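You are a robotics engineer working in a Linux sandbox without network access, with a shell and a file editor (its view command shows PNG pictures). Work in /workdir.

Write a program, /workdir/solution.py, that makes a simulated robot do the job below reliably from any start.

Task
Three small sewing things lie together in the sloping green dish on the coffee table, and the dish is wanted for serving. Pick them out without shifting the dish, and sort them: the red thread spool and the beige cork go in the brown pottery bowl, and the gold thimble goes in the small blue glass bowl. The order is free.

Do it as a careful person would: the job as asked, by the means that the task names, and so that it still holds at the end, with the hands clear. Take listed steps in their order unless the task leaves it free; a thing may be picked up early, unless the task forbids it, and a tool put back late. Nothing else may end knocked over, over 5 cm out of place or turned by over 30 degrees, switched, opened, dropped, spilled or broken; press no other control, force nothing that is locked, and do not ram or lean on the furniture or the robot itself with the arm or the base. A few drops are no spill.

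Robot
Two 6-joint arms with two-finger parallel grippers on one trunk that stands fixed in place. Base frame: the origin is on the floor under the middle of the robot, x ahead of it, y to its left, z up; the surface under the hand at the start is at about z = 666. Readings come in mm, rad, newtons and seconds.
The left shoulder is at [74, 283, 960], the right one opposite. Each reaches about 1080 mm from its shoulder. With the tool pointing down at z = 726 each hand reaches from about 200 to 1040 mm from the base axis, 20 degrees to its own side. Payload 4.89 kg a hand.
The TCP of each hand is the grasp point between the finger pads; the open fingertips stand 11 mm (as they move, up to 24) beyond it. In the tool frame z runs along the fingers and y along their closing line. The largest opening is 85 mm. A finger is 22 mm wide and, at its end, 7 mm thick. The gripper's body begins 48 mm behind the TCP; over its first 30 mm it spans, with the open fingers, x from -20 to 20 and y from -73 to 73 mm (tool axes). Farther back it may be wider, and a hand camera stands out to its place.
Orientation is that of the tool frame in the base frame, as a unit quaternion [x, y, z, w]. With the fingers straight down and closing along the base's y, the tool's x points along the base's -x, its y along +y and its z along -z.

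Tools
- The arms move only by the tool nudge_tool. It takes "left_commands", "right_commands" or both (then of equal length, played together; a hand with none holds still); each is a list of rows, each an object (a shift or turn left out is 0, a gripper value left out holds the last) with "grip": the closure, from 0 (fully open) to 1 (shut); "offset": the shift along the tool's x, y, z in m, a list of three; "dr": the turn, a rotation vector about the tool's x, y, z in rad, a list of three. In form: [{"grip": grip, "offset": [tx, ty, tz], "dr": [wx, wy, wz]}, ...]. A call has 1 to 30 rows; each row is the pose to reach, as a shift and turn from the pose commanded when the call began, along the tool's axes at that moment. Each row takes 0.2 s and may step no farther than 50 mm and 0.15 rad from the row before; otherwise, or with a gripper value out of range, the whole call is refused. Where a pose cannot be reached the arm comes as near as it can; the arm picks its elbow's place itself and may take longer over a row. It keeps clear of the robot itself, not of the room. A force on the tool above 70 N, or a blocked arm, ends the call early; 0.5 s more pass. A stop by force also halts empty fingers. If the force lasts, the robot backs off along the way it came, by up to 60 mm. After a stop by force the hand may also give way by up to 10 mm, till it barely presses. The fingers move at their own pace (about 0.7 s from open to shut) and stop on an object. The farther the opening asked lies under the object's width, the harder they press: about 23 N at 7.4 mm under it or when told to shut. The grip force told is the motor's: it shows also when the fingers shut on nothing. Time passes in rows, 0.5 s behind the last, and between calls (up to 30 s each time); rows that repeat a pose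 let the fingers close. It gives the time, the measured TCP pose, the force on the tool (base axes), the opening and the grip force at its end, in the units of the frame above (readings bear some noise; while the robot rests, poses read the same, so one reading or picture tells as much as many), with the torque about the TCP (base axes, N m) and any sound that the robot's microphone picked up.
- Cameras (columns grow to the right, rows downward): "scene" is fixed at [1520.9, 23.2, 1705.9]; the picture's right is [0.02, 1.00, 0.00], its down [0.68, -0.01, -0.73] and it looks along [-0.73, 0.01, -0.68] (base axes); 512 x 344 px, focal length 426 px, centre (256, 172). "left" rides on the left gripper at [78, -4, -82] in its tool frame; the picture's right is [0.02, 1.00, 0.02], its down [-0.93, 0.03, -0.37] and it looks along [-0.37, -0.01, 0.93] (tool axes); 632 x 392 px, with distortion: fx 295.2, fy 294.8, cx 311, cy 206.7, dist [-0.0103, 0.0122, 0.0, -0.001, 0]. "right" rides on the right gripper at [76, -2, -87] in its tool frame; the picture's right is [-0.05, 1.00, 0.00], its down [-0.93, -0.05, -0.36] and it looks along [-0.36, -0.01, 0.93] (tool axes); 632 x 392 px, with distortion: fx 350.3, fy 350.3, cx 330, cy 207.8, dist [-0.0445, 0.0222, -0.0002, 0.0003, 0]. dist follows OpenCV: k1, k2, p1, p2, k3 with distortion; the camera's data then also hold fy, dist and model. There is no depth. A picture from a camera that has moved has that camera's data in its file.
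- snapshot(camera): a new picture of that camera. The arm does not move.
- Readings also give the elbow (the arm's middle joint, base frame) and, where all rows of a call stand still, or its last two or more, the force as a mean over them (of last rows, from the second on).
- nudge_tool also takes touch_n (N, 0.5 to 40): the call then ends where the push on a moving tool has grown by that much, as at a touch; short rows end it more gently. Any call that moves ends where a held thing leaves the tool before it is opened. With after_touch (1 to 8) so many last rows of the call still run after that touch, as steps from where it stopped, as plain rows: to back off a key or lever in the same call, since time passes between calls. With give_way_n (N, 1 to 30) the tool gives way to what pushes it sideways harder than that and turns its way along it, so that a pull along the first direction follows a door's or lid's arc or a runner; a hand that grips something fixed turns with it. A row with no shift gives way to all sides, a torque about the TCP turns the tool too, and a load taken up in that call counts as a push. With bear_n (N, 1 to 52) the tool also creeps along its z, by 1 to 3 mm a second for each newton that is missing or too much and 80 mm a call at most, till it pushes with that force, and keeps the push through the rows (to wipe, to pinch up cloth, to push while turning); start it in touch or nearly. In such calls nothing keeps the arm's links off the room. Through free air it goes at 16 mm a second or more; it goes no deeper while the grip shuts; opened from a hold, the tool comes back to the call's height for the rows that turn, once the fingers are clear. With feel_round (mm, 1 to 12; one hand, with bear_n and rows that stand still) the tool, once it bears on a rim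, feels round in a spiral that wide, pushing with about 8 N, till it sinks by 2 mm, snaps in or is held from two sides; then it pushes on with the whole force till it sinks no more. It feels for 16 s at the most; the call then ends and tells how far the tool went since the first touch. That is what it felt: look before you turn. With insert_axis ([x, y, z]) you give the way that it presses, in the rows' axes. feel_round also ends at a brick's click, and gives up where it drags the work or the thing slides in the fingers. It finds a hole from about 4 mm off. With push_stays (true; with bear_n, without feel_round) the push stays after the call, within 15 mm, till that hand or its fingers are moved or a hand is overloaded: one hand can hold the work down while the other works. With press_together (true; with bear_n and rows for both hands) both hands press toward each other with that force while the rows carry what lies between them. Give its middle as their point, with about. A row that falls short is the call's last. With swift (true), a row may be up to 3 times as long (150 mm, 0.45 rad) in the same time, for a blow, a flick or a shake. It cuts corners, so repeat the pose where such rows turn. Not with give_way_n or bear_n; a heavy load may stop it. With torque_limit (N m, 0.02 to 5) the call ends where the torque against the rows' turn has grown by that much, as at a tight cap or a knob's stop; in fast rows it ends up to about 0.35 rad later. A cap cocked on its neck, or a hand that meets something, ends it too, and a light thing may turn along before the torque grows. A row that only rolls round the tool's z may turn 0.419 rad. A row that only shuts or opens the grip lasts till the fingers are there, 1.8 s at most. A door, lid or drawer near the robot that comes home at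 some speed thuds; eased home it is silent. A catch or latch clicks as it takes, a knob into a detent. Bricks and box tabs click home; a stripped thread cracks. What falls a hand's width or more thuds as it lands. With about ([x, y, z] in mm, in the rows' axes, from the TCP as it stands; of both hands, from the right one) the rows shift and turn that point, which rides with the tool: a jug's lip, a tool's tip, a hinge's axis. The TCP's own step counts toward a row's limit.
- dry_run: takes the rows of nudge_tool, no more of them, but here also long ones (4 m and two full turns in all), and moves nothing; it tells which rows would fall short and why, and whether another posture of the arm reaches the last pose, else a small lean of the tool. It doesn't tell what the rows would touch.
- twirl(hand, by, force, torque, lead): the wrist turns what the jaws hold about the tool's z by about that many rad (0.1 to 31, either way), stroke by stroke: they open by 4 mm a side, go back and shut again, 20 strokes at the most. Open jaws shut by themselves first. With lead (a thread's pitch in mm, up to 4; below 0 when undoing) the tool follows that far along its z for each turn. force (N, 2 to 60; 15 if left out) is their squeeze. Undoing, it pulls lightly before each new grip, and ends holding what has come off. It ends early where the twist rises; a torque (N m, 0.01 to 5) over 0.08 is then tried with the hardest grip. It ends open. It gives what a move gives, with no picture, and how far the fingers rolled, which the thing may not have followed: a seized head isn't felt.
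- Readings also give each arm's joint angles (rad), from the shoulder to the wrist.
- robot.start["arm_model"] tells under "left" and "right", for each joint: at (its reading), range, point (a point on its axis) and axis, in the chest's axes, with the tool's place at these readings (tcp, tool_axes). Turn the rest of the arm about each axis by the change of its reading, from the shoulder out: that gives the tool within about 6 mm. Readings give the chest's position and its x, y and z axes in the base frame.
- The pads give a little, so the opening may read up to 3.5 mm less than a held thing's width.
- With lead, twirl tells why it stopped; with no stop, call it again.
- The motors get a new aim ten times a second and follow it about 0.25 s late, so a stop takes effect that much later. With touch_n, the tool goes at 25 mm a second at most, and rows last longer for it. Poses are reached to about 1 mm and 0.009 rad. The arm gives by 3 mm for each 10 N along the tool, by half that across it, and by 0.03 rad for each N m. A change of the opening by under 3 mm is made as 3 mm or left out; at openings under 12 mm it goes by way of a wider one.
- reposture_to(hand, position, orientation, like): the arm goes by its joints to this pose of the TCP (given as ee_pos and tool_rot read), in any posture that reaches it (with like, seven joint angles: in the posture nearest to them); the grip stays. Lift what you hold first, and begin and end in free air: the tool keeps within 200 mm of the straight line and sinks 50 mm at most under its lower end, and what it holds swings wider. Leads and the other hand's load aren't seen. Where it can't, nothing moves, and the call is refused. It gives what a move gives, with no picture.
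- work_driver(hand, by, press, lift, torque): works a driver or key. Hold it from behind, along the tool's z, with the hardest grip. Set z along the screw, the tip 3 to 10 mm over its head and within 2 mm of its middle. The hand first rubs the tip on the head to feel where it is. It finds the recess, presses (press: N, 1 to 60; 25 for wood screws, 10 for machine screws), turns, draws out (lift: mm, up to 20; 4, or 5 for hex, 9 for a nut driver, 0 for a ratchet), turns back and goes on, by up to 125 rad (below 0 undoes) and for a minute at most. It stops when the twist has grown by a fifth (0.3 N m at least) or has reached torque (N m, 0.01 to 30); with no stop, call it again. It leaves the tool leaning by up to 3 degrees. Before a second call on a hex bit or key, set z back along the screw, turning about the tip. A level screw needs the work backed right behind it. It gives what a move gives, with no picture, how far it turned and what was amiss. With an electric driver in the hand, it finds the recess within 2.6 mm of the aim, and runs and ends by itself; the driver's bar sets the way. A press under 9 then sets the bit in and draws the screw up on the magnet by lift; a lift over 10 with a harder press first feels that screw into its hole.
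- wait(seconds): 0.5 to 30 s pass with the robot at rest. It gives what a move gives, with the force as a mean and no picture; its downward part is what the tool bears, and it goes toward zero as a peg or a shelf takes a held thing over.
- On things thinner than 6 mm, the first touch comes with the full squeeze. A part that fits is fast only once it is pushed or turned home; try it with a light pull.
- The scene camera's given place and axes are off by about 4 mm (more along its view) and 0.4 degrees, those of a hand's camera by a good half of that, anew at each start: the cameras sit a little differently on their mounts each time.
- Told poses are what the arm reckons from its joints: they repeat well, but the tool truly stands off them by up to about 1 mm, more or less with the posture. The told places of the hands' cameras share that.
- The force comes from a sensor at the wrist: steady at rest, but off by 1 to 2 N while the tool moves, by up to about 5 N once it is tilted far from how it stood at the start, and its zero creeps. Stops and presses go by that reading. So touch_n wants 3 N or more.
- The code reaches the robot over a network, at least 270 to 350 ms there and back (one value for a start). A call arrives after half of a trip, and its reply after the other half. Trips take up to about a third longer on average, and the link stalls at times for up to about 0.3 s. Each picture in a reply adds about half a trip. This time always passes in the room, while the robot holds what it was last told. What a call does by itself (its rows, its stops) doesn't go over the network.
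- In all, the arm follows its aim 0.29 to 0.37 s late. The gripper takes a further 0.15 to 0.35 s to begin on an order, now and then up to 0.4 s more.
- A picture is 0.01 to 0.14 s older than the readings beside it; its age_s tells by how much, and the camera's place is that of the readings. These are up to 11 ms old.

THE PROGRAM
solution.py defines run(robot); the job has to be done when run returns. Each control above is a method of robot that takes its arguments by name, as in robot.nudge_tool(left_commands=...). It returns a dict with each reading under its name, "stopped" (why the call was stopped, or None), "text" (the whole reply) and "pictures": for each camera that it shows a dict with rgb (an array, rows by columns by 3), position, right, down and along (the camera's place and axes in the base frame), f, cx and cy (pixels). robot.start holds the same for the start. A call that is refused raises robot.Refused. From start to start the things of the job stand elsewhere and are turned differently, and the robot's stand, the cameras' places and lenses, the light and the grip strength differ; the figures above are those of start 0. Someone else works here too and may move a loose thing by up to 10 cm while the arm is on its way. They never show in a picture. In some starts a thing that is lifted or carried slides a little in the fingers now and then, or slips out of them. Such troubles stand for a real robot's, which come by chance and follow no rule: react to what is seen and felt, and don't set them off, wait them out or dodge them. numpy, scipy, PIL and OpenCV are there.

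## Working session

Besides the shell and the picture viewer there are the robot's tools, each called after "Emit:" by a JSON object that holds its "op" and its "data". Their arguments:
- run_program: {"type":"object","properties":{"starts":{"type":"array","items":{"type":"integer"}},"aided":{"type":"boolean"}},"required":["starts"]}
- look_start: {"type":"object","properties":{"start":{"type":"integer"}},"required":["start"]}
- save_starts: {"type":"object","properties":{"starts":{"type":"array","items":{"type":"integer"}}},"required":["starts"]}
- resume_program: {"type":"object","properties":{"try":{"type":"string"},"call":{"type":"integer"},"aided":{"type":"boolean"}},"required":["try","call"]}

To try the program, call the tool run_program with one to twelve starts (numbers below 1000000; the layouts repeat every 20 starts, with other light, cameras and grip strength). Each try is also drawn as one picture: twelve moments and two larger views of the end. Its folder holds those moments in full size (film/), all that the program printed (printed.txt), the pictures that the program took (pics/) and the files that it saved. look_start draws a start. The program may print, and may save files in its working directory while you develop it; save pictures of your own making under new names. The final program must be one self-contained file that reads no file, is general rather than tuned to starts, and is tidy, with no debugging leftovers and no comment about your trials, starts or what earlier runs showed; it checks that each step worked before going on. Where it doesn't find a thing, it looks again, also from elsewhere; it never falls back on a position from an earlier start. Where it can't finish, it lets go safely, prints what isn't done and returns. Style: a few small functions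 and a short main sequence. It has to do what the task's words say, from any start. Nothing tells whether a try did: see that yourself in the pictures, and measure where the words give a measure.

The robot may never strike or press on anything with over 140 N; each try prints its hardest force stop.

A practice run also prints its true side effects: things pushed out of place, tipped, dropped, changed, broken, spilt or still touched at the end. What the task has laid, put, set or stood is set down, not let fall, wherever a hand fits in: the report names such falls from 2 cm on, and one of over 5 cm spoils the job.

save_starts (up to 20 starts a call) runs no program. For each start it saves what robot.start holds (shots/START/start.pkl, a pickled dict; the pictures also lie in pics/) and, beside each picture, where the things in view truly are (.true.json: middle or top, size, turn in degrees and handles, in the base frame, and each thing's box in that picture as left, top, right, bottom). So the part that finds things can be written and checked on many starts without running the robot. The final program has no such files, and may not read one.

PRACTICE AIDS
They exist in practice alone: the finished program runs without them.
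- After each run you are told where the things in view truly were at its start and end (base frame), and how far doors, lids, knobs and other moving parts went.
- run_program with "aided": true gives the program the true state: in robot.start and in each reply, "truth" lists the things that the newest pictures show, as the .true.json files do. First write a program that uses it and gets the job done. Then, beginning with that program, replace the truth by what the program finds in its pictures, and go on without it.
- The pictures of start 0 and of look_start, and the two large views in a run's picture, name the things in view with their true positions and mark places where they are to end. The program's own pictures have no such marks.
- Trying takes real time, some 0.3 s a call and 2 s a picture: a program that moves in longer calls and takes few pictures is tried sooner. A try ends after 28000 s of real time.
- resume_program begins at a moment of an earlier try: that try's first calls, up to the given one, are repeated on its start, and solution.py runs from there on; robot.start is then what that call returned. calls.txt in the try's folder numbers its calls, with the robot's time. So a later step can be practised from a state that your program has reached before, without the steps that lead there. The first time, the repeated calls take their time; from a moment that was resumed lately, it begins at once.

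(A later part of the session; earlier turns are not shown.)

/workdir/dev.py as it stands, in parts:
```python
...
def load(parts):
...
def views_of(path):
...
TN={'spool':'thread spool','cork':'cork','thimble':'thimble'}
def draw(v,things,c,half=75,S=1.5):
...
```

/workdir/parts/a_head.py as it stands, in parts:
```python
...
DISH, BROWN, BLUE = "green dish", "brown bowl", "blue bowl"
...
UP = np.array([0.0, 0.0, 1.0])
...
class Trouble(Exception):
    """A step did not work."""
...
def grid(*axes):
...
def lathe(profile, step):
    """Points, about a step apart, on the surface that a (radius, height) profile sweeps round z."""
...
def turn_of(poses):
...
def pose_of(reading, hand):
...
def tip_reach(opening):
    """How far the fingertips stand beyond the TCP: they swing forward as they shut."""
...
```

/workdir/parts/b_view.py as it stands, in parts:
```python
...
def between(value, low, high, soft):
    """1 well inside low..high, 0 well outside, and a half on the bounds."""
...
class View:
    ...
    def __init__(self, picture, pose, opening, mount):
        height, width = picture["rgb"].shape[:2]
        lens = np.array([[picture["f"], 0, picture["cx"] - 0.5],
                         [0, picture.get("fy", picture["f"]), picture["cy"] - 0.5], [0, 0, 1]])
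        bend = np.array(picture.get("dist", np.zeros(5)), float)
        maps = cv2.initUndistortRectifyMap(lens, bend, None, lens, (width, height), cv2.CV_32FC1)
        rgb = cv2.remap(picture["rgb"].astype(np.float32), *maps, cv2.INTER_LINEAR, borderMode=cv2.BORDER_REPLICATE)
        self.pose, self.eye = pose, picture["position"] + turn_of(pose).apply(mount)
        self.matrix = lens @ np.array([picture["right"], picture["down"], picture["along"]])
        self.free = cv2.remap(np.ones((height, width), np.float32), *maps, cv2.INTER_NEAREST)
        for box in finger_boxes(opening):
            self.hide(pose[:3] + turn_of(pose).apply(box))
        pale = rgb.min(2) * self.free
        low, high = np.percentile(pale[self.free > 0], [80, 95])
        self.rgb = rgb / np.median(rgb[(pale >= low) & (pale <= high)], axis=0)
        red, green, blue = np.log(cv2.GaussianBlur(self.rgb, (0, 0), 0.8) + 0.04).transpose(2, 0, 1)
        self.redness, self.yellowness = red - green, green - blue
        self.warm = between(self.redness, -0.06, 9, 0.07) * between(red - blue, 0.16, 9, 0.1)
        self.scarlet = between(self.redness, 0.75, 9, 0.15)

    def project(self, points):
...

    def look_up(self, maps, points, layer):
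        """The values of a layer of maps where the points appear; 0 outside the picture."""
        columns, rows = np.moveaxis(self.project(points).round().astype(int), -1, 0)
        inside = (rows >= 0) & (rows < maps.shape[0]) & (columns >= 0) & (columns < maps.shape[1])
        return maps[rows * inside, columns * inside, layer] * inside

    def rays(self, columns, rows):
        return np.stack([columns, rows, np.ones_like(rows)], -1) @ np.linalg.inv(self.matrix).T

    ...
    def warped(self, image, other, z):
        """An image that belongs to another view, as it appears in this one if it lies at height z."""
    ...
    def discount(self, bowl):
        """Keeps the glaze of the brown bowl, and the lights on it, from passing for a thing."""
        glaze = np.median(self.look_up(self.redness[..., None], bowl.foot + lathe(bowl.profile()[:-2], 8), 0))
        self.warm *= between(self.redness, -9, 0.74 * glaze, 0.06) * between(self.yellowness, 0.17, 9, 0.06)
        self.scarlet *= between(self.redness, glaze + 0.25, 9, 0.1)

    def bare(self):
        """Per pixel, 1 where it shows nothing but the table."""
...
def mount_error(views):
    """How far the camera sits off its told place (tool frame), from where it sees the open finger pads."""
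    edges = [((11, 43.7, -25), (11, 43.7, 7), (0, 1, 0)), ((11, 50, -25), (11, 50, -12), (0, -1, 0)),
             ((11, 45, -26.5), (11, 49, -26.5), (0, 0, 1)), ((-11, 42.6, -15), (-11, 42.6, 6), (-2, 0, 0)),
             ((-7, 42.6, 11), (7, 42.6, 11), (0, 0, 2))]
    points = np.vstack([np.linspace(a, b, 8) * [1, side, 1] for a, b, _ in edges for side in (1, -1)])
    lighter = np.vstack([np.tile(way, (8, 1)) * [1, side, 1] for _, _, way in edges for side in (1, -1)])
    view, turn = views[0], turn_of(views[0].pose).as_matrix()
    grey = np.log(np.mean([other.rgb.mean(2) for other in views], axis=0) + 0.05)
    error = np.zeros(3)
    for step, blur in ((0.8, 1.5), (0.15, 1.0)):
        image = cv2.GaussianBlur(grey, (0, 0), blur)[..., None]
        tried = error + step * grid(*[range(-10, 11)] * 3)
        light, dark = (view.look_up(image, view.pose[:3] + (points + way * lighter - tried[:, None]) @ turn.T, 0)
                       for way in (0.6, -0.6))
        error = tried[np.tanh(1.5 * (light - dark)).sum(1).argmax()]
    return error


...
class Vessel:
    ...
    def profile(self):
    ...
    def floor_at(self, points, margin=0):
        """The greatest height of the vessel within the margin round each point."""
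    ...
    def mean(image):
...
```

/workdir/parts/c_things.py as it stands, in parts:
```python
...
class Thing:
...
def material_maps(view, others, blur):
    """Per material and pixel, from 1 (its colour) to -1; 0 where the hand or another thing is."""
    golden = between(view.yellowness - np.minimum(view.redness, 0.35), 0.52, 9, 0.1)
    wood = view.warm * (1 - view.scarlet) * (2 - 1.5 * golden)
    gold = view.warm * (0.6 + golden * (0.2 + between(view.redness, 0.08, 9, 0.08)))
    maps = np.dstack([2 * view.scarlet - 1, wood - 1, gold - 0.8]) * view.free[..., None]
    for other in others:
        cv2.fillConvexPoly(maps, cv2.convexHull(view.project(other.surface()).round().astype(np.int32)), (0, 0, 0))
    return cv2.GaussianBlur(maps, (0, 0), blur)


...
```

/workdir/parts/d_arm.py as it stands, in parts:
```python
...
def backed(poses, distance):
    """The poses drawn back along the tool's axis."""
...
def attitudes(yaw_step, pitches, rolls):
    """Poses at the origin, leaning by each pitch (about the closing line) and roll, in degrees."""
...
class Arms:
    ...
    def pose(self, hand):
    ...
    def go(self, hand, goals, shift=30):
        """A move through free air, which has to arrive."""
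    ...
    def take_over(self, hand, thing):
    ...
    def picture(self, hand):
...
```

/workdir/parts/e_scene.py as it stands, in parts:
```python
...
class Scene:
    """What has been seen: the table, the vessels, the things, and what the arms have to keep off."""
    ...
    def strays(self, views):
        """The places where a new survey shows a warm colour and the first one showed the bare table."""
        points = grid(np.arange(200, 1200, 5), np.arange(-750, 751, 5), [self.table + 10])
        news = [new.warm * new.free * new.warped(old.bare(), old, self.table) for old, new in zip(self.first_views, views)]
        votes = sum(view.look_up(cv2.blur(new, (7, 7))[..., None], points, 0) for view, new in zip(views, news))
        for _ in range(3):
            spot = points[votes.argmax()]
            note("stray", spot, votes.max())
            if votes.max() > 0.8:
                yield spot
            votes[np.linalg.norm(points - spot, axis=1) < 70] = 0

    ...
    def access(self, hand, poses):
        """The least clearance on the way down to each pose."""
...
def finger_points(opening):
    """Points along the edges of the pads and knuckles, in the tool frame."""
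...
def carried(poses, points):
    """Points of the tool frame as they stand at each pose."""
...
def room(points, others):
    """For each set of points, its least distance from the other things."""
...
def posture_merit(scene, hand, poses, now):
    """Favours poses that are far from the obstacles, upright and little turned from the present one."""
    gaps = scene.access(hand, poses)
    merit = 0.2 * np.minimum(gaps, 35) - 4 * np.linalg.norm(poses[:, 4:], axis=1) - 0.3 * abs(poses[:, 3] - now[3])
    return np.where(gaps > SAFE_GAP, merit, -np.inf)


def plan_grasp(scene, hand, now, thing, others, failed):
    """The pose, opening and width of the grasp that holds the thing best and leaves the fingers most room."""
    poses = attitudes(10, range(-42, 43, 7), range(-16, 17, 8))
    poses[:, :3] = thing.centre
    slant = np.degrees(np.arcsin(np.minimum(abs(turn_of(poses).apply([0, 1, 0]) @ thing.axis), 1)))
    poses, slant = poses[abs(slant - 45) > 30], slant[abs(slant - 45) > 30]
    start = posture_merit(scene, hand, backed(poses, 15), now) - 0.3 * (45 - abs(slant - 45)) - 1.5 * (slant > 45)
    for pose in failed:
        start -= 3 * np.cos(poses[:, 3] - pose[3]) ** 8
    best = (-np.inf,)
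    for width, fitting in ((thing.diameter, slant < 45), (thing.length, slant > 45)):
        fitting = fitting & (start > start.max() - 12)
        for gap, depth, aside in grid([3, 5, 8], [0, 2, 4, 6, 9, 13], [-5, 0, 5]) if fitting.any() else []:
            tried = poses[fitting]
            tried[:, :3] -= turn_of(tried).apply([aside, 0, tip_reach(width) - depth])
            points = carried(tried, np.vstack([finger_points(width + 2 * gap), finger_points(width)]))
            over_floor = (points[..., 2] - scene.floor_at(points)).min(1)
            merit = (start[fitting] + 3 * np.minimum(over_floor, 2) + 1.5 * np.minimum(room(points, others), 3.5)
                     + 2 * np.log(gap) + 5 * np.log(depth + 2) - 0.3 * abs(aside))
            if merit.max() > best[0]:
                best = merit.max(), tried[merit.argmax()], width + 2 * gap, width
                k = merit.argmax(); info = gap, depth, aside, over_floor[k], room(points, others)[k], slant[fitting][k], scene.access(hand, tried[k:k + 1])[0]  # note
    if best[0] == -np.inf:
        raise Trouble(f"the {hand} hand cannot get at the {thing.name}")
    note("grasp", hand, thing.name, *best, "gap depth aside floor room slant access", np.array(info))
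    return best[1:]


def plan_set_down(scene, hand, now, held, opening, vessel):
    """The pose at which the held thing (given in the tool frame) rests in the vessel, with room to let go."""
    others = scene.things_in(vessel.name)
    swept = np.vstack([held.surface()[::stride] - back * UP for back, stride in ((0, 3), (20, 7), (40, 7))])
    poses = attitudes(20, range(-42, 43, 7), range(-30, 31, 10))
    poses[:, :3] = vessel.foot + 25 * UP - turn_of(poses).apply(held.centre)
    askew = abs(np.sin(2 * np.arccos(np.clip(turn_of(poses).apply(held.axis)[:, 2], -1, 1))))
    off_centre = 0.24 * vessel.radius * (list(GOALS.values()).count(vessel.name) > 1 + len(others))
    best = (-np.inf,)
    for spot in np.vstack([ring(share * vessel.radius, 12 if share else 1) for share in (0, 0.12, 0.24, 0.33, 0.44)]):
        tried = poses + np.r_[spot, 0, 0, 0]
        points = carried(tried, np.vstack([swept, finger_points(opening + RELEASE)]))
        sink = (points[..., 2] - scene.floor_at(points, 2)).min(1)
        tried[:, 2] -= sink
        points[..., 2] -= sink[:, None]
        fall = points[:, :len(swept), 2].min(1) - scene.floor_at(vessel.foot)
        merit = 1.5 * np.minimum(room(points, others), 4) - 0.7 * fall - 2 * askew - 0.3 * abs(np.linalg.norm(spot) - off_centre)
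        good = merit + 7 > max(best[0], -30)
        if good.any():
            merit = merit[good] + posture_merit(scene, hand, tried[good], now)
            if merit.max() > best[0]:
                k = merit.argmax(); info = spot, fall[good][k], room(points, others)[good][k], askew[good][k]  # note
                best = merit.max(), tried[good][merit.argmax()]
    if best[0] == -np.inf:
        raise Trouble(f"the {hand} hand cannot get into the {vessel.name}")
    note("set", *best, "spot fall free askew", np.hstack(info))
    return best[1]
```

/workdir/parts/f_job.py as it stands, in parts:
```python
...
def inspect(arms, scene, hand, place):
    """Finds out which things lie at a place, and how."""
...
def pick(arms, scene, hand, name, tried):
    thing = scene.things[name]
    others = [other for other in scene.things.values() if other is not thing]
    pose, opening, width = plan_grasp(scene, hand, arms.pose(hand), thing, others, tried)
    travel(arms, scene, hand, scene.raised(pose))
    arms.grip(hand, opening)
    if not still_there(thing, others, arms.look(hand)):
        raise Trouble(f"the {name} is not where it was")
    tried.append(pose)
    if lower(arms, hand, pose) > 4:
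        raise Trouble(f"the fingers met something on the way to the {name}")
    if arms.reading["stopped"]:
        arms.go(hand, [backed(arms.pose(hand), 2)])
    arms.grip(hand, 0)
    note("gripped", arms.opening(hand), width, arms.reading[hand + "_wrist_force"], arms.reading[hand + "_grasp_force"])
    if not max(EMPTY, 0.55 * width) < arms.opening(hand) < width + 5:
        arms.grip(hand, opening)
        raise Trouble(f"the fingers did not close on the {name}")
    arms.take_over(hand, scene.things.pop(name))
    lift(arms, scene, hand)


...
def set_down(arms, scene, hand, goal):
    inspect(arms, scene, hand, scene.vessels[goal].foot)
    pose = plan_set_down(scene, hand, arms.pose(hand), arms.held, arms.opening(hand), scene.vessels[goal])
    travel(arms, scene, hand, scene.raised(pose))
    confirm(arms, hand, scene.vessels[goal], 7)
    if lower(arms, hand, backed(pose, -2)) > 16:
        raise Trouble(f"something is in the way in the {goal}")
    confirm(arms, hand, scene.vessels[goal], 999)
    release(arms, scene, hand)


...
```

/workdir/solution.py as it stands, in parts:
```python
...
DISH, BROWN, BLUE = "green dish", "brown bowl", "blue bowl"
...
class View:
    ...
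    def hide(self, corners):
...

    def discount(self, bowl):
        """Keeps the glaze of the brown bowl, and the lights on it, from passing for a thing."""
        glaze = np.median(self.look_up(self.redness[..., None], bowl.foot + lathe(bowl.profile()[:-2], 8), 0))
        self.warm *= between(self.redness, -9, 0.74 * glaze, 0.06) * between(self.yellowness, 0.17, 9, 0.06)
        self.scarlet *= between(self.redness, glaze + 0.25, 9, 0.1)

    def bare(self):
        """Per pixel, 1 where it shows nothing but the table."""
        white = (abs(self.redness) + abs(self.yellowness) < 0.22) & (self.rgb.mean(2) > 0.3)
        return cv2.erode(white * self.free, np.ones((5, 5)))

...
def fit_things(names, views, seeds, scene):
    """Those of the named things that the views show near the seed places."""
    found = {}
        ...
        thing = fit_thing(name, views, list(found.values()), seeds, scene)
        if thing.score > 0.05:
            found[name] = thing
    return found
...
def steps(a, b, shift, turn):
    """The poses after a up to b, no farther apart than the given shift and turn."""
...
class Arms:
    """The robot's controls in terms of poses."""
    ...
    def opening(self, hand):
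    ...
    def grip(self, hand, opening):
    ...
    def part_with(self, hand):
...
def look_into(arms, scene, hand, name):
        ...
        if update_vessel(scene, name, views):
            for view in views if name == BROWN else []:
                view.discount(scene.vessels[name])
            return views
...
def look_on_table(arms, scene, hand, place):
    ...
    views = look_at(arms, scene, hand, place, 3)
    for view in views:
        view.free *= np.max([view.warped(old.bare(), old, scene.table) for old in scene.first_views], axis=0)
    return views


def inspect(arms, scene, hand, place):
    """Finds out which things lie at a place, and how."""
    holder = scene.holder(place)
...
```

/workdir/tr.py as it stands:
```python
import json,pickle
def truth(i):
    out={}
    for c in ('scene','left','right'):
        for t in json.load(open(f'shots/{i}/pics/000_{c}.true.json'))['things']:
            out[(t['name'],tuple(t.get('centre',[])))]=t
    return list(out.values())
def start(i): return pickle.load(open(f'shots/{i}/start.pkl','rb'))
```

```bash
cd /workdir && cat > rep.py <<'E'
import pickle,sys,re,numpy as np
from dev import TN
np.set_printoptions(precision=1,suppress=True,linewidth=200)
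brief='-b' in sys.argv
for r in [a for a in sys.argv[1:] if a[0]!='-']:
    L=pickle.load(open(r+'/log.pkl','rb'));K=pickle.load(open(r+'/keep.pkl','rb'))
    H={}
    for j,(n,k,o) in enumerate(L):
        if n in('snapshot','start'):
            for t in o.get('truth',[]): H.setdefault(t['name'],[]).append((j,t))
    mv=[]
    for n in ('glazed dish','porridge bowl','tea light bowl','candlestick','table lamp'):
        if n in H:
            a,b=H[n][0][1],H[n][-1][1];d=np.linalg.norm(np.subtract(a['centre'],b['centre']));y=(b['yaw']-a['yaw']+180)%360-180
            if d or y or n=='glazed dish': mv.append('%s %.0fmm %ddeg@%d'%(n,d,y,H[n][-1][0]))
    print('==',r,len(L),'; '.join(mv))
    out=[]
    for j,(holder,place,missing,nv),ves,th in K:
        s=''
        for n in missing:
            tt=[t for i,t in H.get(TN[n],[]) if i<=j]
            near=tt and np.linalg.norm((np.array(tt[-1]['centre'])-place)[:2])<(ves[holder][1] if holder else 70)
            if n in th:
                s+=' %s%.2f'%(n[0],th[n]['score'])
                if tt: s+='/%.0f'%np.linalg.norm(th[n]['centre']-tt[-1]['centre'])
            elif near: s+=' MISSED-'+n
            elif not tt: s+=' no-'+n
        out.append('%d:%s%s'%(j,str(holder)[:2],s))
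    print('  ',' | '.join(out))
    line=''
    for l in open(r+'/notes.txt'):
        l=re.sub(r'np\.float(64|32)|[(),]','',l.strip());l=re.sub(r'(\d\.\d)\d+',r'\1',l);l=re.sub(' +',' ',l);w=l.replace('[',' ').replace(']',' ').split()
        if len(w)<2: continue
        if w[1]=='TROUBLE' or w[1]=='stray' or (w[1]=='stopped' and 'as much as was asked' not in l): line+='\n   !'+l[:230]
        if brief: continue
        if w[1]=='grasp': line+='\n   %s %s %s lean%.0f gdafrsa %s'%(w[0],w[2][0],w[3],np.degrees(np.hypot(float(w[9]),float(w[10]))),' '.join(w[-7:]))
        if w[1]=='lowered' and w[-1]=='True': line+=' touch%s'%w[4]
        if w[1]=='gripped': line+=' grip %s/%s'%(w[2],w[3])
        if w[1]=='set': line+=' > lean%.0f fall %s free %s'%(np.degrees(np.hypot(float(w[7]),float(w[8]))),w[-3],w[-2])
        if w[1]=='confirm': line+=' c%s'%w[2]
        if w[1]=='release': line+=' rel %s'%w[2]
    if line: print(line[1:])
E
python rep.py runs/009_*
```

```text
== runs/009_start13 219 glazed dish 0mm 0deg@214
   22:gr s0.58/2 c0.67/2 t0.37/2 | 33:br | 45:br s0.68/3 | 52:gr c0.61/2 t0.63/2 | 63:br s0.70/4 | 75:br s0.66/2 c0.61/4 | 81:gr t0.28/1 | 93:bl | 104:bl MISSED-thimble | 127:No | 133:No | 139:No | 145:gr | 149:br s0.70/4 c0.55/5 | 153:bl MISSED-thimble | 157:br s0.71/3 c0.62/5 | 161:br s0.72/4 c0.62/4 | 165:bl MISSED-thimble | 188:No | 194:No | 200:No | 206:gr | 210:br s0.70/4 c0.55/5 | 214:bl MISSED-thimble
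   22 r spool lean18 gdafrsa 8. 4. 5. 1.7 4.2 83.8 30.4 grip 39.1/39.5 > lean0 fall 1.0 free 20. c0.1 touch-6.9 c1.9 rel 39.1
   52 r cork lean33 gdafrsa 8. 6. 5. 2.8 4.7 7.0 35.2 grip 22.8/24.6 > lean0 fall 0.5 free 4.5 c0.1 touch-4.5 c2.8 rel 22.8
   81 l thimble lean29 gdafrsa 8. 2. 5. 2.5 20. 3.4 31.4 grip 15.6/17.0 > lean13 fall 0. free 20. c1.6 touch-3.7 c14.4 rel 15.6
   ![121] stray [645. 10. 592.] 1.7
   ![127] stray [200. 15. 592.] 1.6
   ![133] stray [650. 110. 592.] 1.6
   ![182] stray [220. 15. 591.] 1.6
   ![188] stray [645. 15. 591.] 1.6
   ![194] stray [ 200. -120. 591.] 1.6
== runs/009_start16 132 glazed dish 0mm 0deg@127
   22:gr s0.45/1 c0.41/1 t0.15/5 | 34:br | 45:br s0.70/2 | 51:gr c0.56/1 t0.12/6 | 62:br s0.67/2 | 73:br s0.67/3 c0.48/3 | 79:gr t0.34/1 | 93:gr t0.30/1 | 104:bl | 115:bl t0.21/2 | 119:br s0.70/3 c0.51/2 | 123:br s0.68/1 c0.52/1 | 127:bl t0.21/2
   22 r spool lean18 gdafrsa 8. 13. 5. 2.6 4.4 1.5 28.1 grip 26.0/27.0 > lean0 fall 0. free 20. c1.6 touch-3.1 c1.6 rel 26.0
   51 r cork lean29 gdafrsa 8. 4. 0. 2.6 4.9 2.4 33.3 grip 22.8/25.5 > lean8 fall 4.9 free 3.7 c1.5 touch-3.2 c1.5 rel 22.8
   79 r thimble lean29 gdafrsa 8. 2. 5. 2.3 20. 1.1 27.9 grip 17.2/17.4
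   ![86] stopped stopped in row 6 right hand: the held thing left the tool; the commanded pose is now the measured one 0.0 [-2.2 -0.7 -0.4]
   ![86] TROUBLE the thimble has slipped out of the fingers
   93 r thimble lean41 gdafrsa 8. 0. 5. 1.5 20. 88.6 30.1 grip 22.4/20.8 > lean0 fall 4.8 free 20. c1.8 c2.8 rel 22.4
== runs/009_start18 118 glazed dish 2mm 0deg@108
   22:gr s0.46/0 c0.48/1 t0.33/6 | 33:br | 44:br s0.73/3 | 50:gr c0.77/2 t0.56/2 | 61:br s0.68/2 | 72:br s0.66/2 c0.50/1 | 78:gr t0.24/1 | 89:bl | 100:bl t0.37/4 | 104:br s0.66/3 c0.45/5 | 108:br s0.67/3 c0.50/4 | 112:bl t0.41/3
   22 l spool lean41 gdafrsa 8. 13. 0. 3.2 4.0 0.5 60. grip 29.1/29.5 > lean0 fall 0. free 20. c0.7 touch-4.1 c0.7 rel 29.1
   50 l cork lean24 gdafrsa 8. 9. 5. 2.2 4.7 0.5 31.5 grip 26.4/28.0 > lean8 fall 4.9 free 4.2 c1.5 touch-1.8 c2.0 rel 26.4
   78 l thimble lean34 gdafrsa 3. 2. 5. 1.7 20. 1. 38.7 grip 18.3/19.3 > lean11 fall 2.1 free 20. c3.1 touch-1.6 c5.1 rel 18.3
== runs/009_start2 118 glazed dish 0mm 0deg@113; porridge bowl 1mm 0deg@117
   22:gr s0.48/0 c0.67/1 t0.39/4 | 33:br | 44:br s0.76/1 | 50:gr c0.60/1 t0.56/2 | 61:br s0.68/1 | 72:br s0.73/2 c0.51/4 | 78:gr t0.36/2 | 90:bl | 101:bl t0.16/1 | 105:br s0.72/0 c0.49/4 | 109:br s0.73/2 c0.50/6 | 113:bl t0.16/1
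   22 r spool lean34 gdafrsa 8. 9. 0. 5.2 4.8 2.0 44.4 grip 29.3/29.6 > lean0 fall 0. free 20. c0.7 touch-3.6 c0.7 rel 28.8
   50 r cork lean33 gdafrsa 8. 9. 5. 2.1 4.4 1.2 45.8 grip 26.4/27.8 > lean0 fall 0. free 4.1 c2.0 touch-5.4 c2.0 rel 25.5
   78 r thimble lean17 gdafrsa 3. 0. 5. 1.6 20. 85.8 29.0 grip 24.0/23.8 > lean0 fall 0.3 free 20. c2.0 touch-1.8 c4.4 rel 23.5
== runs/009_start4 120 glazed dish 1mm 0deg@111
   22:gr s0.34/2 c0.46/4 t0.34/10 | 34:br | 45:br s0.69/1 | 51:gr c0.78/2 t0.44/1 | 62:br s0.57/2 | 73:br s0.70/1 c0.33/9 | 80:gr t0.44/1 | 91:bl | 102:bl t0.10/3 | 107:br s0.63/2 c0.37/7 | 111:br s0.69/1 c0.41/8 | 115:bl t0.06/2
   22 l spool lean34 gdafrsa 8. 13. 0. 4.5 3.5 2.2 60. grip 29.5/29.7 > lean0 fall 0. free 20. c0.6 touch-3.8 c0.6 rel 29.5
   51 l cork lean33 gdafrsa 8. 9. 5. 3.4 2.9 1.2 38.3 grip 26.8/27.9 > lean6 fall 0. free 3.4 c1.5 touch-3.4 c7.0 rel 26.5
   80 r thimble lean29 gdafrsa 8. 6. 5. 2.2 20. 2.3 44.7 grip 19.6/19.7 > lean6 fall 1.7 free 20. c1.4 touch-3.2 c3.1 rel 19.6
== runs/009_start7 117 glazed dish 0mm 0deg@112
   22:gr s0.45/1 c0.54/1 t0.45/0 | 33:br | 44:br s0.72/2 | 50:gr c0.77/2 t0.68/1 | 61:br s0.71/2 | 72:br s0.68/2 c0.59/2 | 78:gr t0.50/2 | 89:bl | 100:bl t0.38/3 | 104:br s0.71/1 c0.56/2 | 108:br s0.68/2 c0.58/2 | 112:bl t0.38/3
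   22 r spool lean17 gdafrsa 8. 9. 0. 2.5 4.5 1.5 33.9 grip 25.6/26.4 > lean0 fall 0. free 20. c0.7 touch-2.6 c0.7 rel 25.6
   50 r cork lean33 gdafrsa 5. 6. 5. 3.2 3.1 0.4 30.0 grip 23.0/24.6 > lean0 fall 3.9 free 4.0 c0.7 touch-3.6 c3.6 rel 23.0
   78 r thimble lean29 gdafrsa 8. 2. 5. 2.3 20. 5.8 37.7 grip 17.6/17.8 > lean0 fall 0. free 20. c0.3 touch-2.8 c3.2 rel 17.6
```

```bash
cd /workdir && cat > show.py <<'E'
from dev import *
def note(*a,**k): pass
load('abcde')
# usage: run:call[,call] ...  shows the views of the inspection that ended at that call
rows=[]
for a in sys.argv[1:]:
    r,cs=a.split(':');r='runs/'+r;L,V=views_of(r);K={k[0]:k for k in pickle.load(open(r+'/keep.pkl','rb'))}
    for c in map(int,cs.split(',')):
        j,(holder,place,missing,nv),ves,th=K[c]
        W=[v for v in V if v.call<=j][-nv:]
        T=[Thing(**t) for n,t in th.items() if n in missing]
        c=np.mean([t.centre for t in T],0) if T else place+15*UP
        rows+=[draw(v,T,c,65,2) for v in W]
rows+=[rows[0]*0]*(-len(rows)%6)
cv2.imwrite('pics/o.png',np.vstack([np.hstack(rows[i:i+6]) for i in range(0,len(rows),6)]))
E
python show.py 009_start13:104 009_start4:102 009_start2:101 009_start16:22,51,79,93 009_start4:22 009_start18:22
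```

```text
(no output)
```

View /workdir/pics/o.png

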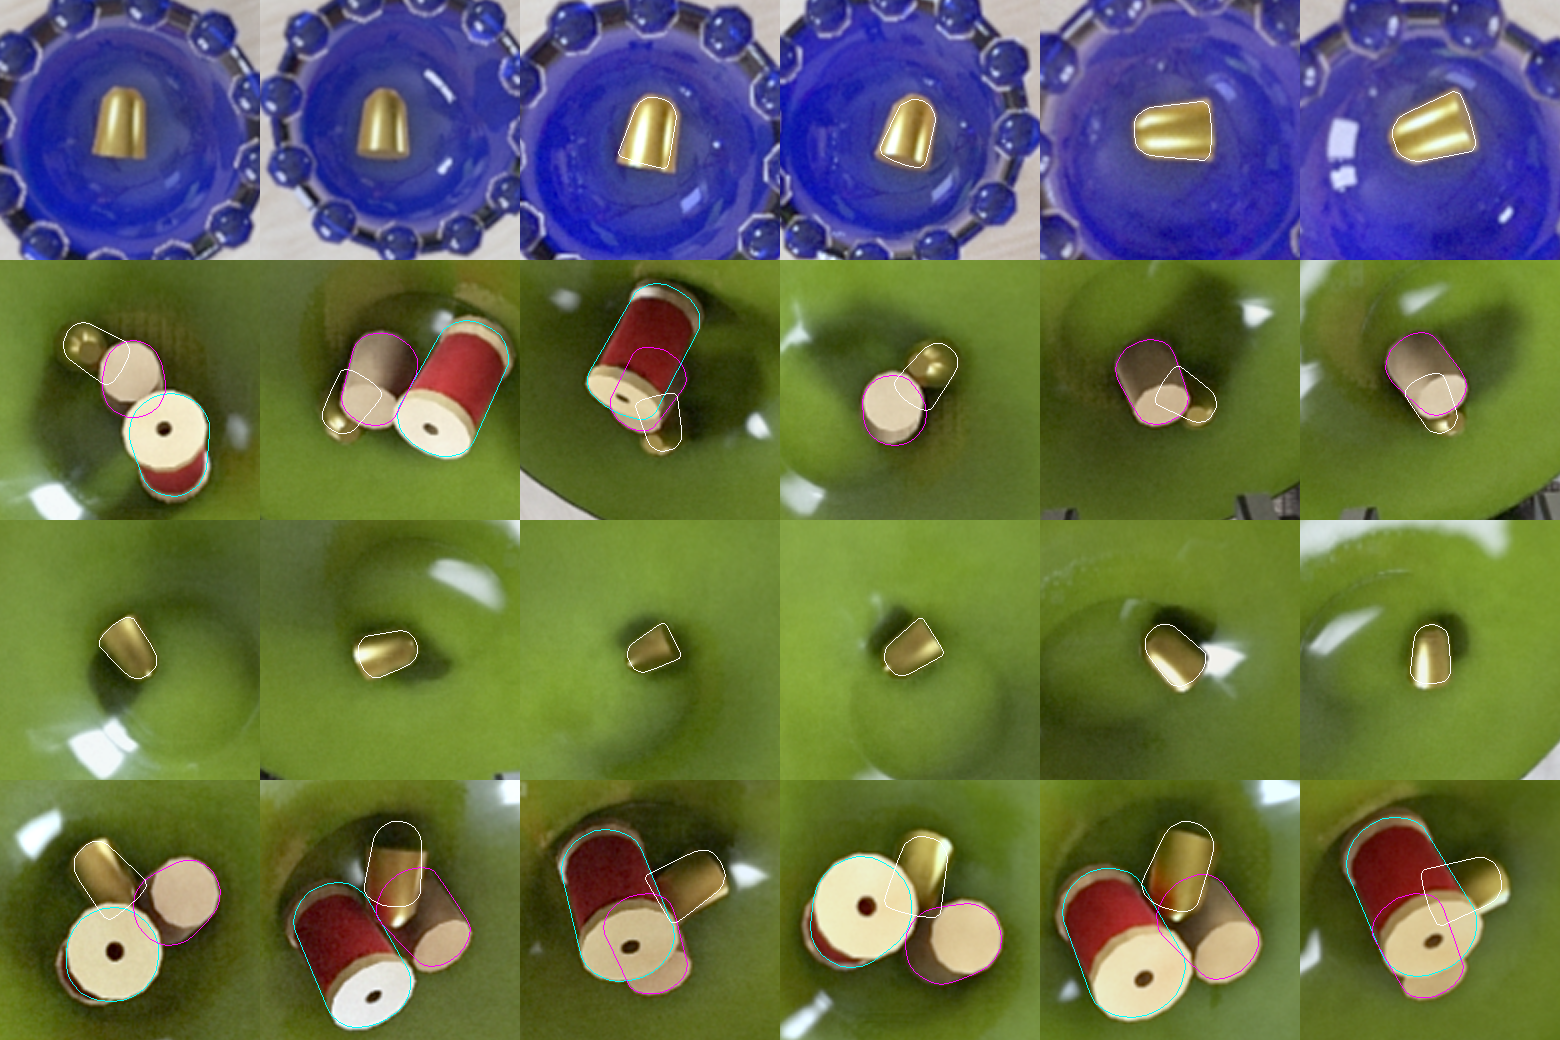

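```bash
cd /workdir && cat > held.py <<'E'
from dev import *
def note(*a,**k): pass
load('a')
np.set_printoptions(precision=1,suppress=True,linewidth=200)
for r in sys.argv[1:]:
    L=pickle.load(open(r+'/log.pkl','rb'));s=L[0][2];out={}
    for j,(n,k,o) in enumerate(L):
        if 'time_s' in o: s=o
        if n=='snapshot' and k['camera']!='scene':
            h=k['camera'];p=pose_of(s,h)
            for t in o.get('truth',[]):
                if t['name'] in TN.values():
                    c=turn_of(p).inv().apply(t['centre']-p[:3])
                    if np.linalg.norm(c)<45: out.setdefault(t['name'],[]).append('%d:(%.0f %.0f d%.0f o%.1f)'%(j,c[0],c[1],tip_reach(s[h+'_opening'])-c[2],s[h+'_opening']))
    for n,v in out.items(): print(r[-7:],n[-5:],' '.join(v))
E
python held.py runs/009_*; cat > t11.py <<'E'
from dev import *
def note(*a,**k): pass
load('abcde')
np.set_printoptions(precision=2,suppress=True,linewidth=200)
for r in sys.argv[1:]:
    L,V=views_of(r);K=pickle.load(open(r+'/keep.pkl','rb'));seen=set()
    for j,(holder,place,missing,nv),ves,th in K:
        for name in ('thimble','cork'):
          v=[v for v in V if v.call<=j][-nv]
          if name in missing and TN[name] in v.truth and (holder,name) not in seen and holder and len(missing)<3-(name=='thimble'):
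            seen.add((holder,name))
            P=v.truth[TN[name]]['centre']+grid(*[range(-5,6)]*3)
            print(r[-7:],name,holder,*[np.percentile(v.look_up(m[...,None],P,0),[15,50,85]) for m in (v.redness,v.yellowness)])
E
python t11.py runs/009_* | sort -k2,3
```

```text
start13 spool 31:(1 1 d3 o39.1) 33:(1 0 d0 o39.1) 35:(1 -0 d0 o39.1) 38:(1 -0 d0 o39.1) 68:(-27 1 d4 o22.8)
start13 cork 61:(3 -0 d8 o22.8) 63:(3 1 d7 o22.8) 65:(4 1 d8 o22.8) 68:(4 0 d8 o22.8)
start13 imble 91:(5 0 d1 o15.6) 93:(6 0 d1 o15.6) 95:(5 1 d1 o15.6) 98:(6 -0 d1 o15.6)
start16 spool 32:(6 0 d13 o26.0) 34:(5 1 d12 o26.0) 36:(6 0 d12 o26.0) 39:(6 0 d13 o26.0)
start16 cork 60:(1 -0 d4 o22.8) 62:(0 0 d4 o22.8) 64:(0 -1 d4 o22.8) 67:(-0 -0 d4 o22.8)
start16 imble 102:(6 -0 d-0 o22.4) 104:(5 0 d-0 o22.4) 106:(6 -0 d0 o22.4) 109:(6 -0 d-0 o22.4)
start18 spool 31:(1 -1 d13 o29.1) 33:(0 0 d13 o29.1) 35:(1 0 d13 o29.1) 38:(1 -0 d14 o29.1) 66:(-29 8 d2 o26.4)
start18 cork 59:(5 -0 d10 o26.4) 61:(6 -0 d11 o26.4) 63:(6 0 d10 o26.4) 66:(6 -0 d10 o26.4)
start18 imble 87:(5 -0 d2 o18.3) 89:(6 0 d2 o18.3) 91:(6 -0 d3 o18.3) 94:(5 -0 d2 o18.3)
_start2 spool 31:(-1 -0 d9 o28.8) 33:(-1 1 d9 o28.8) 35:(-2 0 d8 o28.8) 38:(-1 0 d8 o28.8) 66:(-30 4 d2 o25.5)
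_start2 cork 59:(6 -0 d7 o25.5) 61:(6 -1 d8 o25.5) 63:(7 -1 d8 o25.5) 66:(6 -1 d7 o25.5)
_start2 imble 88:(5 -1 d1 o24.0) 90:(4 -0 d-1 o23.5) 92:(4 -1 d0 o23.5) 95:(4 -0 d-1 o23.5)
_start4 spool 32:(1 0 d14 o29.5) 34:(1 -0 d15 o29.5) 36:(1 -0 d14 o29.5) 39:(1 0 d14 o29.5) 67:(-34 5 d2 o26.5)
_start4 cork 60:(6 -0 d9 o26.8) 62:(6 -1 d10 o26.8) 64:(6 -0 d9 o26.8) 67:(6 0 d9 o26.5)
_start4 imble 89:(5 -0 d5 o19.6) 91:(5 -0 d5 o19.6) 93:(5 -1 d6 o19.6) 96:(5 -0 d5 o19.6)
_start7 spool 31:(2 0 d9 o25.6) 33:(2 -0 d9 o25.6) 35:(1 0 d9 o25.6) 38:(2 0 d8 o25.6) 66:(-26 -5 d-3 o23.0)
_start7 cork 59:(7 -0 d6 o23.0) 61:(6 0 d6 o23.0) 63:(6 0 d5 o23.0) 66:(6 -0 d5 o23.0)
_start7 imble 87:(6 -1 d3 o17.6) 89:(6 -0 d3 o17.6) 91:(6 -0 d3 o17.6) 94:(6 -0 d3 o17.6)
_start2 cork brown bowl [0.12 0.13 0.14] [0.45 0.47 0.49]
_start4 cork brown bowl [0.16 0.17 0.35] [0.3  0.33 0.39]
_start7 cork brown bowl [0.18 0.19 0.23] [0.43 0.45 0.47]
start13 cork brown bowl [0.12 0.13 0.3 ] [0.4  0.42 0.52]
start16 cork brown bowl [0.23 0.24 0.27] [0.33 0.33 0.34]
start18 cork brown bowl [0.17 0.23 0.28] [0.43 0.49 0.55]
_start2 cork green dish [0.11 0.12 0.13] [0.41 0.42 0.43]
_start4 cork green dish [0.12 0.13 0.14] [0.24 0.26 0.27]
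_start7 cork green dish [0.13 0.14 0.15] [0.36 0.38 0.39]
start13 cork green dish [0.13 0.13 0.14] [0.42 0.43 0.44]
start16 cork green dish [0.09 0.09 0.1 ] [0.21 0.22 0.22]
start18 cork green dish [0.13 0.14 0.14] [0.37 0.38 0.38]
_start2 thimble blue bowl [0.   0.13 0.21] [0.32 0.75 0.97]
_start4 thimble blue bowl [-0.09  0.09  0.26] [0.11 0.56 0.91]
_start7 thimble blue bowl [0.1  0.23 0.26] [0.62 0.91 0.99]
start13 thimble blue bowl [0.03 0.13 0.2 ] [0.34 0.61 0.77]
start16 thimble blue bowl [0.08 0.15 0.18] [0.6  0.81 0.86]
start18 thimble blue bowl [0.06 0.13 0.2 ] [0.76 0.9  1.01]
_start2 thimble green dish [0.03 0.16 0.21] [0.48 0.91 1.16]
_start4 thimble green dish [0.07 0.19 0.24] [0.62 0.87 1.04]
_start7 thimble green dish [-0.01  0.13  0.19] [0.15 0.88 1.06]
start13 thimble green dish [-0.01  0.11  0.19] [0.25 0.73 0.94]
start16 thimble green dish [0.11 0.15 0.18] [0.8  0.89 0.97]
start18 thimble green dish [0.12 0.15 0.16] [0.92 0.98 1.07]
```

```bash
cd /workdir && cat > hist.py <<'E'
import pickle,sys
name=sys.argv[1]
for r in sys.argv[2:]:
    L=pickle.load(open(r+'/log.pkl','rb'));last=None;out=[]
    for j,(n,k,o) in enumerate(L):
        if n in('snapshot','start'):
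            for t in o.get('truth',[]):
                if name in t['name']:
                    v=([int(x) for x in t['centre']],int(t['yaw']),t['tilt'])
                    if v!=last: out.append('%d:%s y%d t%d'%(j,*v))
                    last=v
    print(r[-7:],' '.join(out))
E
python hist.py dish runs/009_start18 runs/009_start4; python hist.py thimble runs/009_start16 runs/009_start18 runs/009_start2 runs/009_start7 runs/009_start13| cut -c1-220; grep -h -e gripped runs/009_start18/notes.txt runs/009_start4/notes.txt; grep -h "vessel.*green" runs/009_start{16,18,2,7,13}/notes.txt | cut -c1-140 | awk 'NR%3==0'
```

```text
start18 0:[513, -119, 678] y1 t0 31:[512, -117, 678] y1 t0
_start4 18:[806, -248, 692] y85 t0 47:[805, -248, 692] y85 t0
start16 0:[807, -205, 639] y87 t28 60:[793, -193, 628] y71 t96 89:[779, -178, 628] y-87 t96 102:[617, 55, 725] y-80 t90 104:[632, 83, 728] y-73 t78 106:[623, 20, 723] y-59 t90 109:[623, 20, 631] y-60 t90 113:[624, 21, 62
start18 0:[527, -122, 677] y49 t68 31:[525, -119, 671] y75 t96 59:[530, -105, 672] y72 t96 87:[952, 86, 769] y-155 t49 89:[947, 111, 770] y-106 t38 91:[931, 51, 765] y113 t75 94:[953, 52, 676] y112 t75 98:[950, 51, 672] 
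_start2 0:[787, 202, 671] y55 t96 74:[786, 202, 671] y56 t96 88:[517, 204, 769] y46 t102 90:[493, 195, 765] y38 t91 92:[477, 178, 764] y39 t91 95:[486, 186, 672] y38 t91 99:[482, 183, 671] y-101 t96
_start7 0:[769, -96, 613] y154 t96 59:[772, -99, 613] y168 t96 87:[475, 144, 713] y57 t49 89:[509, 143, 716] y43 t39 91:[446, 125, 711] y63 t61 94:[446, 124, 618] y63 t61 98:[453, 128, 613] y-100 t96
start13 0:[721, -154, 597] y151 t96 61:[719, -154, 597] y144 t96 91:[441, 66, 695] y113 t49 93:[472, 76, 698] y100 t38 95:[414, 22, 694] y134 t75 98:[425, 42, 601] y133 t75 102:[427, 38, 597] y167 t96
[28] gripped 29.1 29.572119228729314 [-0.8, 3.6, 1.1] 30.9
[56] gripped 26.4 28.044061845604023 [-0.8, 1.8, 1.7] 30.5
[84] gripped 18.3 19.345872244862438 [0.9, 2.2, 1.6] 31.1
[29] gripped 29.5 29.788978550330356 [0.1, -0.5, -1.2] 37.1
[57] gripped 26.8 27.99993126178024 [0.2, -1.0, -1.0] 37.2
[86] gripped 19.6 19.776199935841028 [-0.7, -0.2, 1.4] 37.1
[79] vessel Vessel(name='green dish', foot=array([ 774.2, -198.8,  611. ]), radius=np.float64(101.5), score=0.7300646901130676) shift 0.7071
[50] vessel Vessel(name='green dish', foot=array([ 512.68, -117.12,  654.  ]), radius=np.float64(109.9), score=0.5884729027748108) shift 2.1
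[50] vessel Vessel(name='green dish', foot=array([801.28, 196.08, 654.  ]), radius=np.float64(109.9), score=0.5809425115585327) shift 0.1414
[50] vessel Vessel(name='green dish', foot=array([ 760.12, -110.08,  598.  ]), radius=np.float64(98.10000000000001), score=0.692355096340179
[52] vessel Vessel(name='green dish', foot=array([ 709.92, -169.68,  580.  ]), radius=np.float64(97.60000000000001), score=0.830579280853271
[206] vessel Vessel(name='green dish', foot=array([ 709.6, -170. ,  581. ]), radius=np.float64(97.60000000000001), score=0.9082232117652893)
```

```bash
cd /workdir && cat > ed.py <<'E'
def sub(f, a, b):
    import glob
    f = glob.glob('/workdir/parts/' + f + '*')[0]
    s = open(f).read(); assert s.count(a) == 1, (f, a, s.count(a)); open(f, 'w').write(s.replace(a, b))
def span(f, a, b, new):
    import glob
    f = glob.glob('/workdir/parts/' + f + '*')[0]
    s = open(f).read(); i = s.index(a); j = s.index(b, i + 1) if b else len(s); open(f, 'w').write(s[:i] + new + s[j:])
E
python - <<'E'
from ed import *
span('e', 'def plan_grasp', 'def plan_set_down', '''def plan_grasp(scene, hand, now, thing, others, tried):
    """The pose, opening and width of the grasp that holds the thing best and leaves the fingers most room."""
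    poses = attitudes(10, range(-42, 43, 6), range(-24, 25, 8))
    poses[:, :3] = thing.centre
    axes = turn_of(poses).inv().apply(thing.axis)
    endwise = abs(axes[:, 1]) > 0.7
    slant = abs(np.arcsin(np.minimum(abs(axes[:, 1]), 1)) - endwise * np.pi / 2)
    basis = np.where(slant < 0.26, posture_merit(scene, hand, backed(poses, 15), now) - 15 * slant, -np.inf)
    basis -= sum(3 * np.cos(poses[:, 3] - pose[3]) ** 8 for pose in tried) + 0.5 * endwise
    best = (-np.inf,)
    for width, kind in ((thing.diameter, ~endwise), (thing.length, endwise)):
        kind = kind & (basis > basis.max() - 9)
        contact = np.linspace(-0.4, 0.25, 5)[:, None, None] * thing.length * axes[kind]
        for gap, depth, aside in grid([3, 5, 8], [0, 1.5, 3, 4.5, 6.5, 9, 13], [-5, 0, 5]) if kind.any() else []:
            grasps = poses[kind]
            grasps[:, :3] -= turn_of(grasps).apply([aside, 0, tip_reach(width) - depth])
            points = carried(grasps, np.vstack([finger_points(width + 2 * gap), finger_points(width)]))
            over_floor = (points[..., 2] - scene.floor_at(points)).min(1)
            on_pad = np.minimum(depth - contact[..., 2], 26 - 2 * abs(aside + contact[..., 0]))
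            merit = (basis[kind] + 3 * np.minimum(over_floor, 1) + 1.5 * np.minimum(room(points, others), 3.5)
                     + 1.5 * np.log(gap) + 6 * np.log(2 + np.clip(on_pad, -1, 14)).mean(0) - 0.15 * abs(aside))
            if merit.max() > best[0]:
                best = merit.max(), grasps[merit.argmax()], width + 2 * gap, width
                k = merit.argmax(); info = gap, depth, aside, over_floor[k], room(points, others)[k], np.degrees(slant[kind][k]) + 100 * endwise[kind][k], scene.access(hand, grasps[k:k + 1])[0]  # note
    if best[0] == -np.inf:
        raise Trouble(f"the {hand} hand cannot get at the {thing.name}")
    note("grasp", hand, thing.name, *best, "gap depth aside floor room slant access", np.array(info))
    return best[1:]


''')
sub('e', 'merit = 0.2 * np.minimum(gaps, 35) - 4', 'merit = 0.25 * np.minimum(gaps - 30, 0) - 4')
sub('e', 'good = merit + 7 > max(best[0], -30)', 'good = merit > max(best[0], -35)')
sub('e', '''        news = [new.warm * new.free * new.warped(old.bare(), old, self.table) for old, new in zip(self.first_views, views)]
        votes = sum(view.look_up(cv2.blur(new, (7, 7))[..., None], points, 0) for view, new in zip(views, news))
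''', '''        votes = 0
        for old, new in zip(self.first_views, views):
            warmer = between(new.tint - new.warped(old.tint, old, self.table), 0.2, 9, 0.08)
            news = warmer * new.free * new.warped(old.bare(), old, self.table)
            votes += new.look_up(cv2.blur(news, (7, 7)), points)
''')
sub('b', '''        self.redness, self.yellowness = red - green, green - blue
        self.warm = between(self.redness, -0.06, 9, 0.07) * between(red - blue, 0.16, 9, 0.1)
''', '''        self.redness, self.yellowness, self.tint = red - green, green - blue, red - blue
        self.warm = between(self.redness, -0.06, 9, 0.07) * between(self.tint, 0.16, 9, 0.1)
''')
span('b', '    def look_up', '    def rays', '''    def look_up(self, image, points, *layer):
        """The values of an image, or of a layer of it, where the points appear; 0 outside the picture."""
        columns, rows = np.moveaxis(self.project(points).round().astype(int), -1, 0)
        inside = (rows >= 0) & (rows < image.shape[0]) & (columns >= 0) & (columns < image.shape[1])
        return image[(rows * inside, columns * inside) + layer] * inside

''')
sub('b', 'self.look_up(self.redness[..., None], bowl.foot + lathe(bowl.profile()[:-2], 8), 0)', 'self.look_up(self.redness, bowl.foot + lathe(bowl.profile()[:-2], 8))')
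sub('b', 'blur)[..., None]', 'blur)')
sub('b', '@ turn.T, 0)', '@ turn.T)')
sub('c', '''    gold = view.warm * (0.6 + golden * (0.2 + between(view.redness, 0.08, 9, 0.08)))''',
 '''    gold = view.warm * (0.6 + 0.2 * golden + (0.4 + 0.6 * golden) * between(view.redness, 0.07, 9, 0.08))''')
sub('f', '''    arms.take_over(hand, scene.things.pop(name))
''', '''    arms.take_over(hand, scene.things.pop(name))
    arms.go(hand, [arms.pose(hand) + np.r_[8 * UP, 0, 0, 0]], shift=4)
''')
sub('f', 'scene.vessels[goal], 999)', 'scene.vessels[goal], 30)')
E
cat > refit.py <<'E'
from dev import *
from multiprocessing import Pool
def note(*a,**k): pass
load('abcdef')
cv2.setNumThreads(1)
import __main__ as M
def one(r):
    L,V=views_of(r);K=pickle.load(open(r+'/keep.pkl','rb'));out=[];seen=set()
    for j,(holder,place,missing,nv),ves,th in K:
        W=[v for v in V if v.call<=j][-nv:]
        if L[W[0].call-1][2].get(W[0].hand+'_grasp_force',0)>10 and L[W[0].call-1][2][W[0].hand+'_opening']>9: continue
        T={};[T.update(v.truth) for v in W]
        here={n:T[TN[n]] for n in TN if TN[n] in T and np.linalg.norm((T[TN[n]]['centre']-place)[:2])<(ves[holder][1] if holder else 70)}
        key=(holder,tuple(here),tuple(np.round(place/30)) if not holder else 0)
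        if key in seen or (ONLY and str(holder)[:2] not in ONLY): continue
        seen.add(key)
        sc=Scene.__new__(Scene);sc.vessels={n:Vessel(n,f,R,1) for n,(f,R) in ves.items()};sc.table=sc.vessels[DISH].foot[2];sc.scale=sc.vessels[DISH].radius/105;sc.things={};sc.first_views=V[:6]
        M.look_at=lambda *a,**k:W; M.update_vessel=lambda *a:True
        class A: held=None
        inspect(A,sc,'x',ves[holder][0] if holder else place)
        s=''
        for n in TN:
            if n in sc.things: s+=' %s%.2f/%.0f'%(n[0],sc.things[n].score,np.linalg.norm(sc.things[n].centre-here[n]['centre'])) if n in here else ' FALSE-%s%.2f'%(n,sc.things[n].score)
            elif n in here: s+=' MISS-'+n
        out.append('%d:%s%s'%(j,str(holder)[:2],s))
    return r[5:]+' '+' | '.join(out)
ONLY=[a[1:] for a in sys.argv[1:] if a[0]=='-']
with Pool(2) as p:
    for s in p.imap(one,[a for a in sys.argv[1:] if a[0]!='-']): print(s)
E
export OMP_NUM_THREADS=1 OPENBLAS_NUM_THREADS=1; time python refit.py runs/009_*
```

```text
009_start13 22:gr s0.58/2 c0.67/1 t0.41/2 | 45:br s0.68/3 | 52:gr c0.61/2 t0.66/2 | 75:br s0.66/2 c0.61/4 | 81:gr t0.35/1 | 104:bl FALSE-cork0.08 MISS-thimble | 127:No | 133:No | 139:No FALSE-cork0.63 FALSE-thimble0.06 | 145:gr | 200:No
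009_start16 22:gr s0.45/1 c0.43/1 t0.20/4 | 45:br s0.70/2 | 51:gr c0.56/1 t0.16/5 | 73:br s0.67/3 c0.48/3 | 79:gr t0.37/1 | 115:bl t0.32/1
009_start18 22:gr s0.47/1 c0.47/1 t0.36/7 | 44:br s0.73/3 | 50:gr c0.77/1 t0.58/1 | 72:br s0.66/2 c0.50/1 | 78:gr t0.27/2 | 100:bl t0.44/3
009_start2 22:gr s0.48/1 c0.67/1 t0.41/2 | 44:br s0.76/1 | 50:gr c0.59/2 t0.59/4 | 72:br s0.73/2 c0.51/4 | 78:gr t0.40/2 | 101:bl t0.25/1
009_start4 22:gr s0.34/3 c0.46/2 t0.43/10 | 45:br s0.69/1 | 51:gr c0.77/2 t0.52/2 | 73:br s0.70/1 c0.33/9 | 80:gr t0.46/1 | 102:bl t0.21/2
009_start7 22:gr s0.45/1 c0.54/1 t0.47/1 | 44:br s0.72/2 | 50:gr c0.77/2 t0.69/1 | 72:br s0.68/2 c0.59/2 | 78:gr t0.53/2 | 100:bl t0.48/2
real	1m9.783s
user	2m11.167s
sys	0m2.628s
```

```bash
cd /workdir && python - <<'E'
from ed import *
span('b', '    def discount', '    def bare', '''    def allow_for(self, vessel):
        """Takes out the blue bowl's cast on a thing, and keeps the brown one's glaze from passing for a thing."""
        if vessel.name == BLUE:
            self.redness, self.yellowness = self.redness + 0.06, self.yellowness + 0.17
        elif vessel.name == BROWN:
            glaze = np.median(self.look_up(self.redness, vessel.foot + lathe(vessel.profile()[:-2], 8)))
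            self.warm *= between(self.redness, -9, 0.74 * glaze, 0.06) * between(self.yellowness, 0.17, 9, 0.06)
            self.scarlet *= between(self.redness, glaze + 0.25, 9, 0.1)

''')
sub('f', '''            for view in views if name == BROWN else []:
                view.discount(scene.vessels[name])''', '''            for view in views:
                view.allow_for(scene.vessels[name])''')
sub('f', '''for old in scene.first_views], axis=0)
''', '''for old in scene.first_views], axis=0)
        view.warm *= between(view.tint - np.average(view.tint, weights=view.free + 1e-6), 0.17, 9, 0.07)
        for vessel in scene.vessels.values():
            if np.linalg.norm(vessel.foot - place) < vessel.radius + 150:
                view.hide(vessel.foot + lathe(vessel.profile(), 15))
''')
sub('c', 'if thing.score > 0.05:', 'if thing.score > (0.09 if name == "thimble" else 0.17):')
E
cat > inj.py <<'E'


import random
_go = Arms.go
_dropped = set()
def _go2(self, hand, goals, shift=30):
    far = np.linalg.norm((goals[-1] - self.pose(hand))[:2])
    if self.held and self.held.name not in _dropped and far > 120:
        _dropped.add(self.held.name)
        st = [self.pose(hand)] + list(goals)
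        path = np.vstack([steps(a, b, shift, 0.12) for a, b in zip(st, st[1:])])[:30]
        k = random.Random(int(self.robot.start['left_ee_pos'][0] * 10) + len(_dropped)).randrange(0, len(path) - 2)
        rows = self.rows(hand, path[:k + 4])
        for r in rows[k:]: r['grip'] = 1 - (self.opening(hand) + 12) / 85
        self.reading = self.robot.nudge_tool(**{hand + '_commands': rows})
        self.grip(hand, 0)
        note("TROUBLE injected drop", self.pose(hand))
        raise Trouble(f"the {self.part_with(hand)} was dropped on purpose")
    _go(self, hand, goals, shift)
Arms.go = _go2
E
export OMP_NUM_THREADS=1 OPENBLAS_NUM_THREADS=1; python refit.py -bl -No runs/009_*; cat parts/*.py inj.py rec.py > solution.py
```

```text
009_start13 104:bl t0.40/1 | 127:No | 133:No | 139:No | 200:No
009_start16 115:bl t0.44/1
009_start18 100:bl t0.56/3
009_start2 101:bl t0.37/2
009_start4 102:bl t0.35/3
009_start7 100:bl t0.57/2
```

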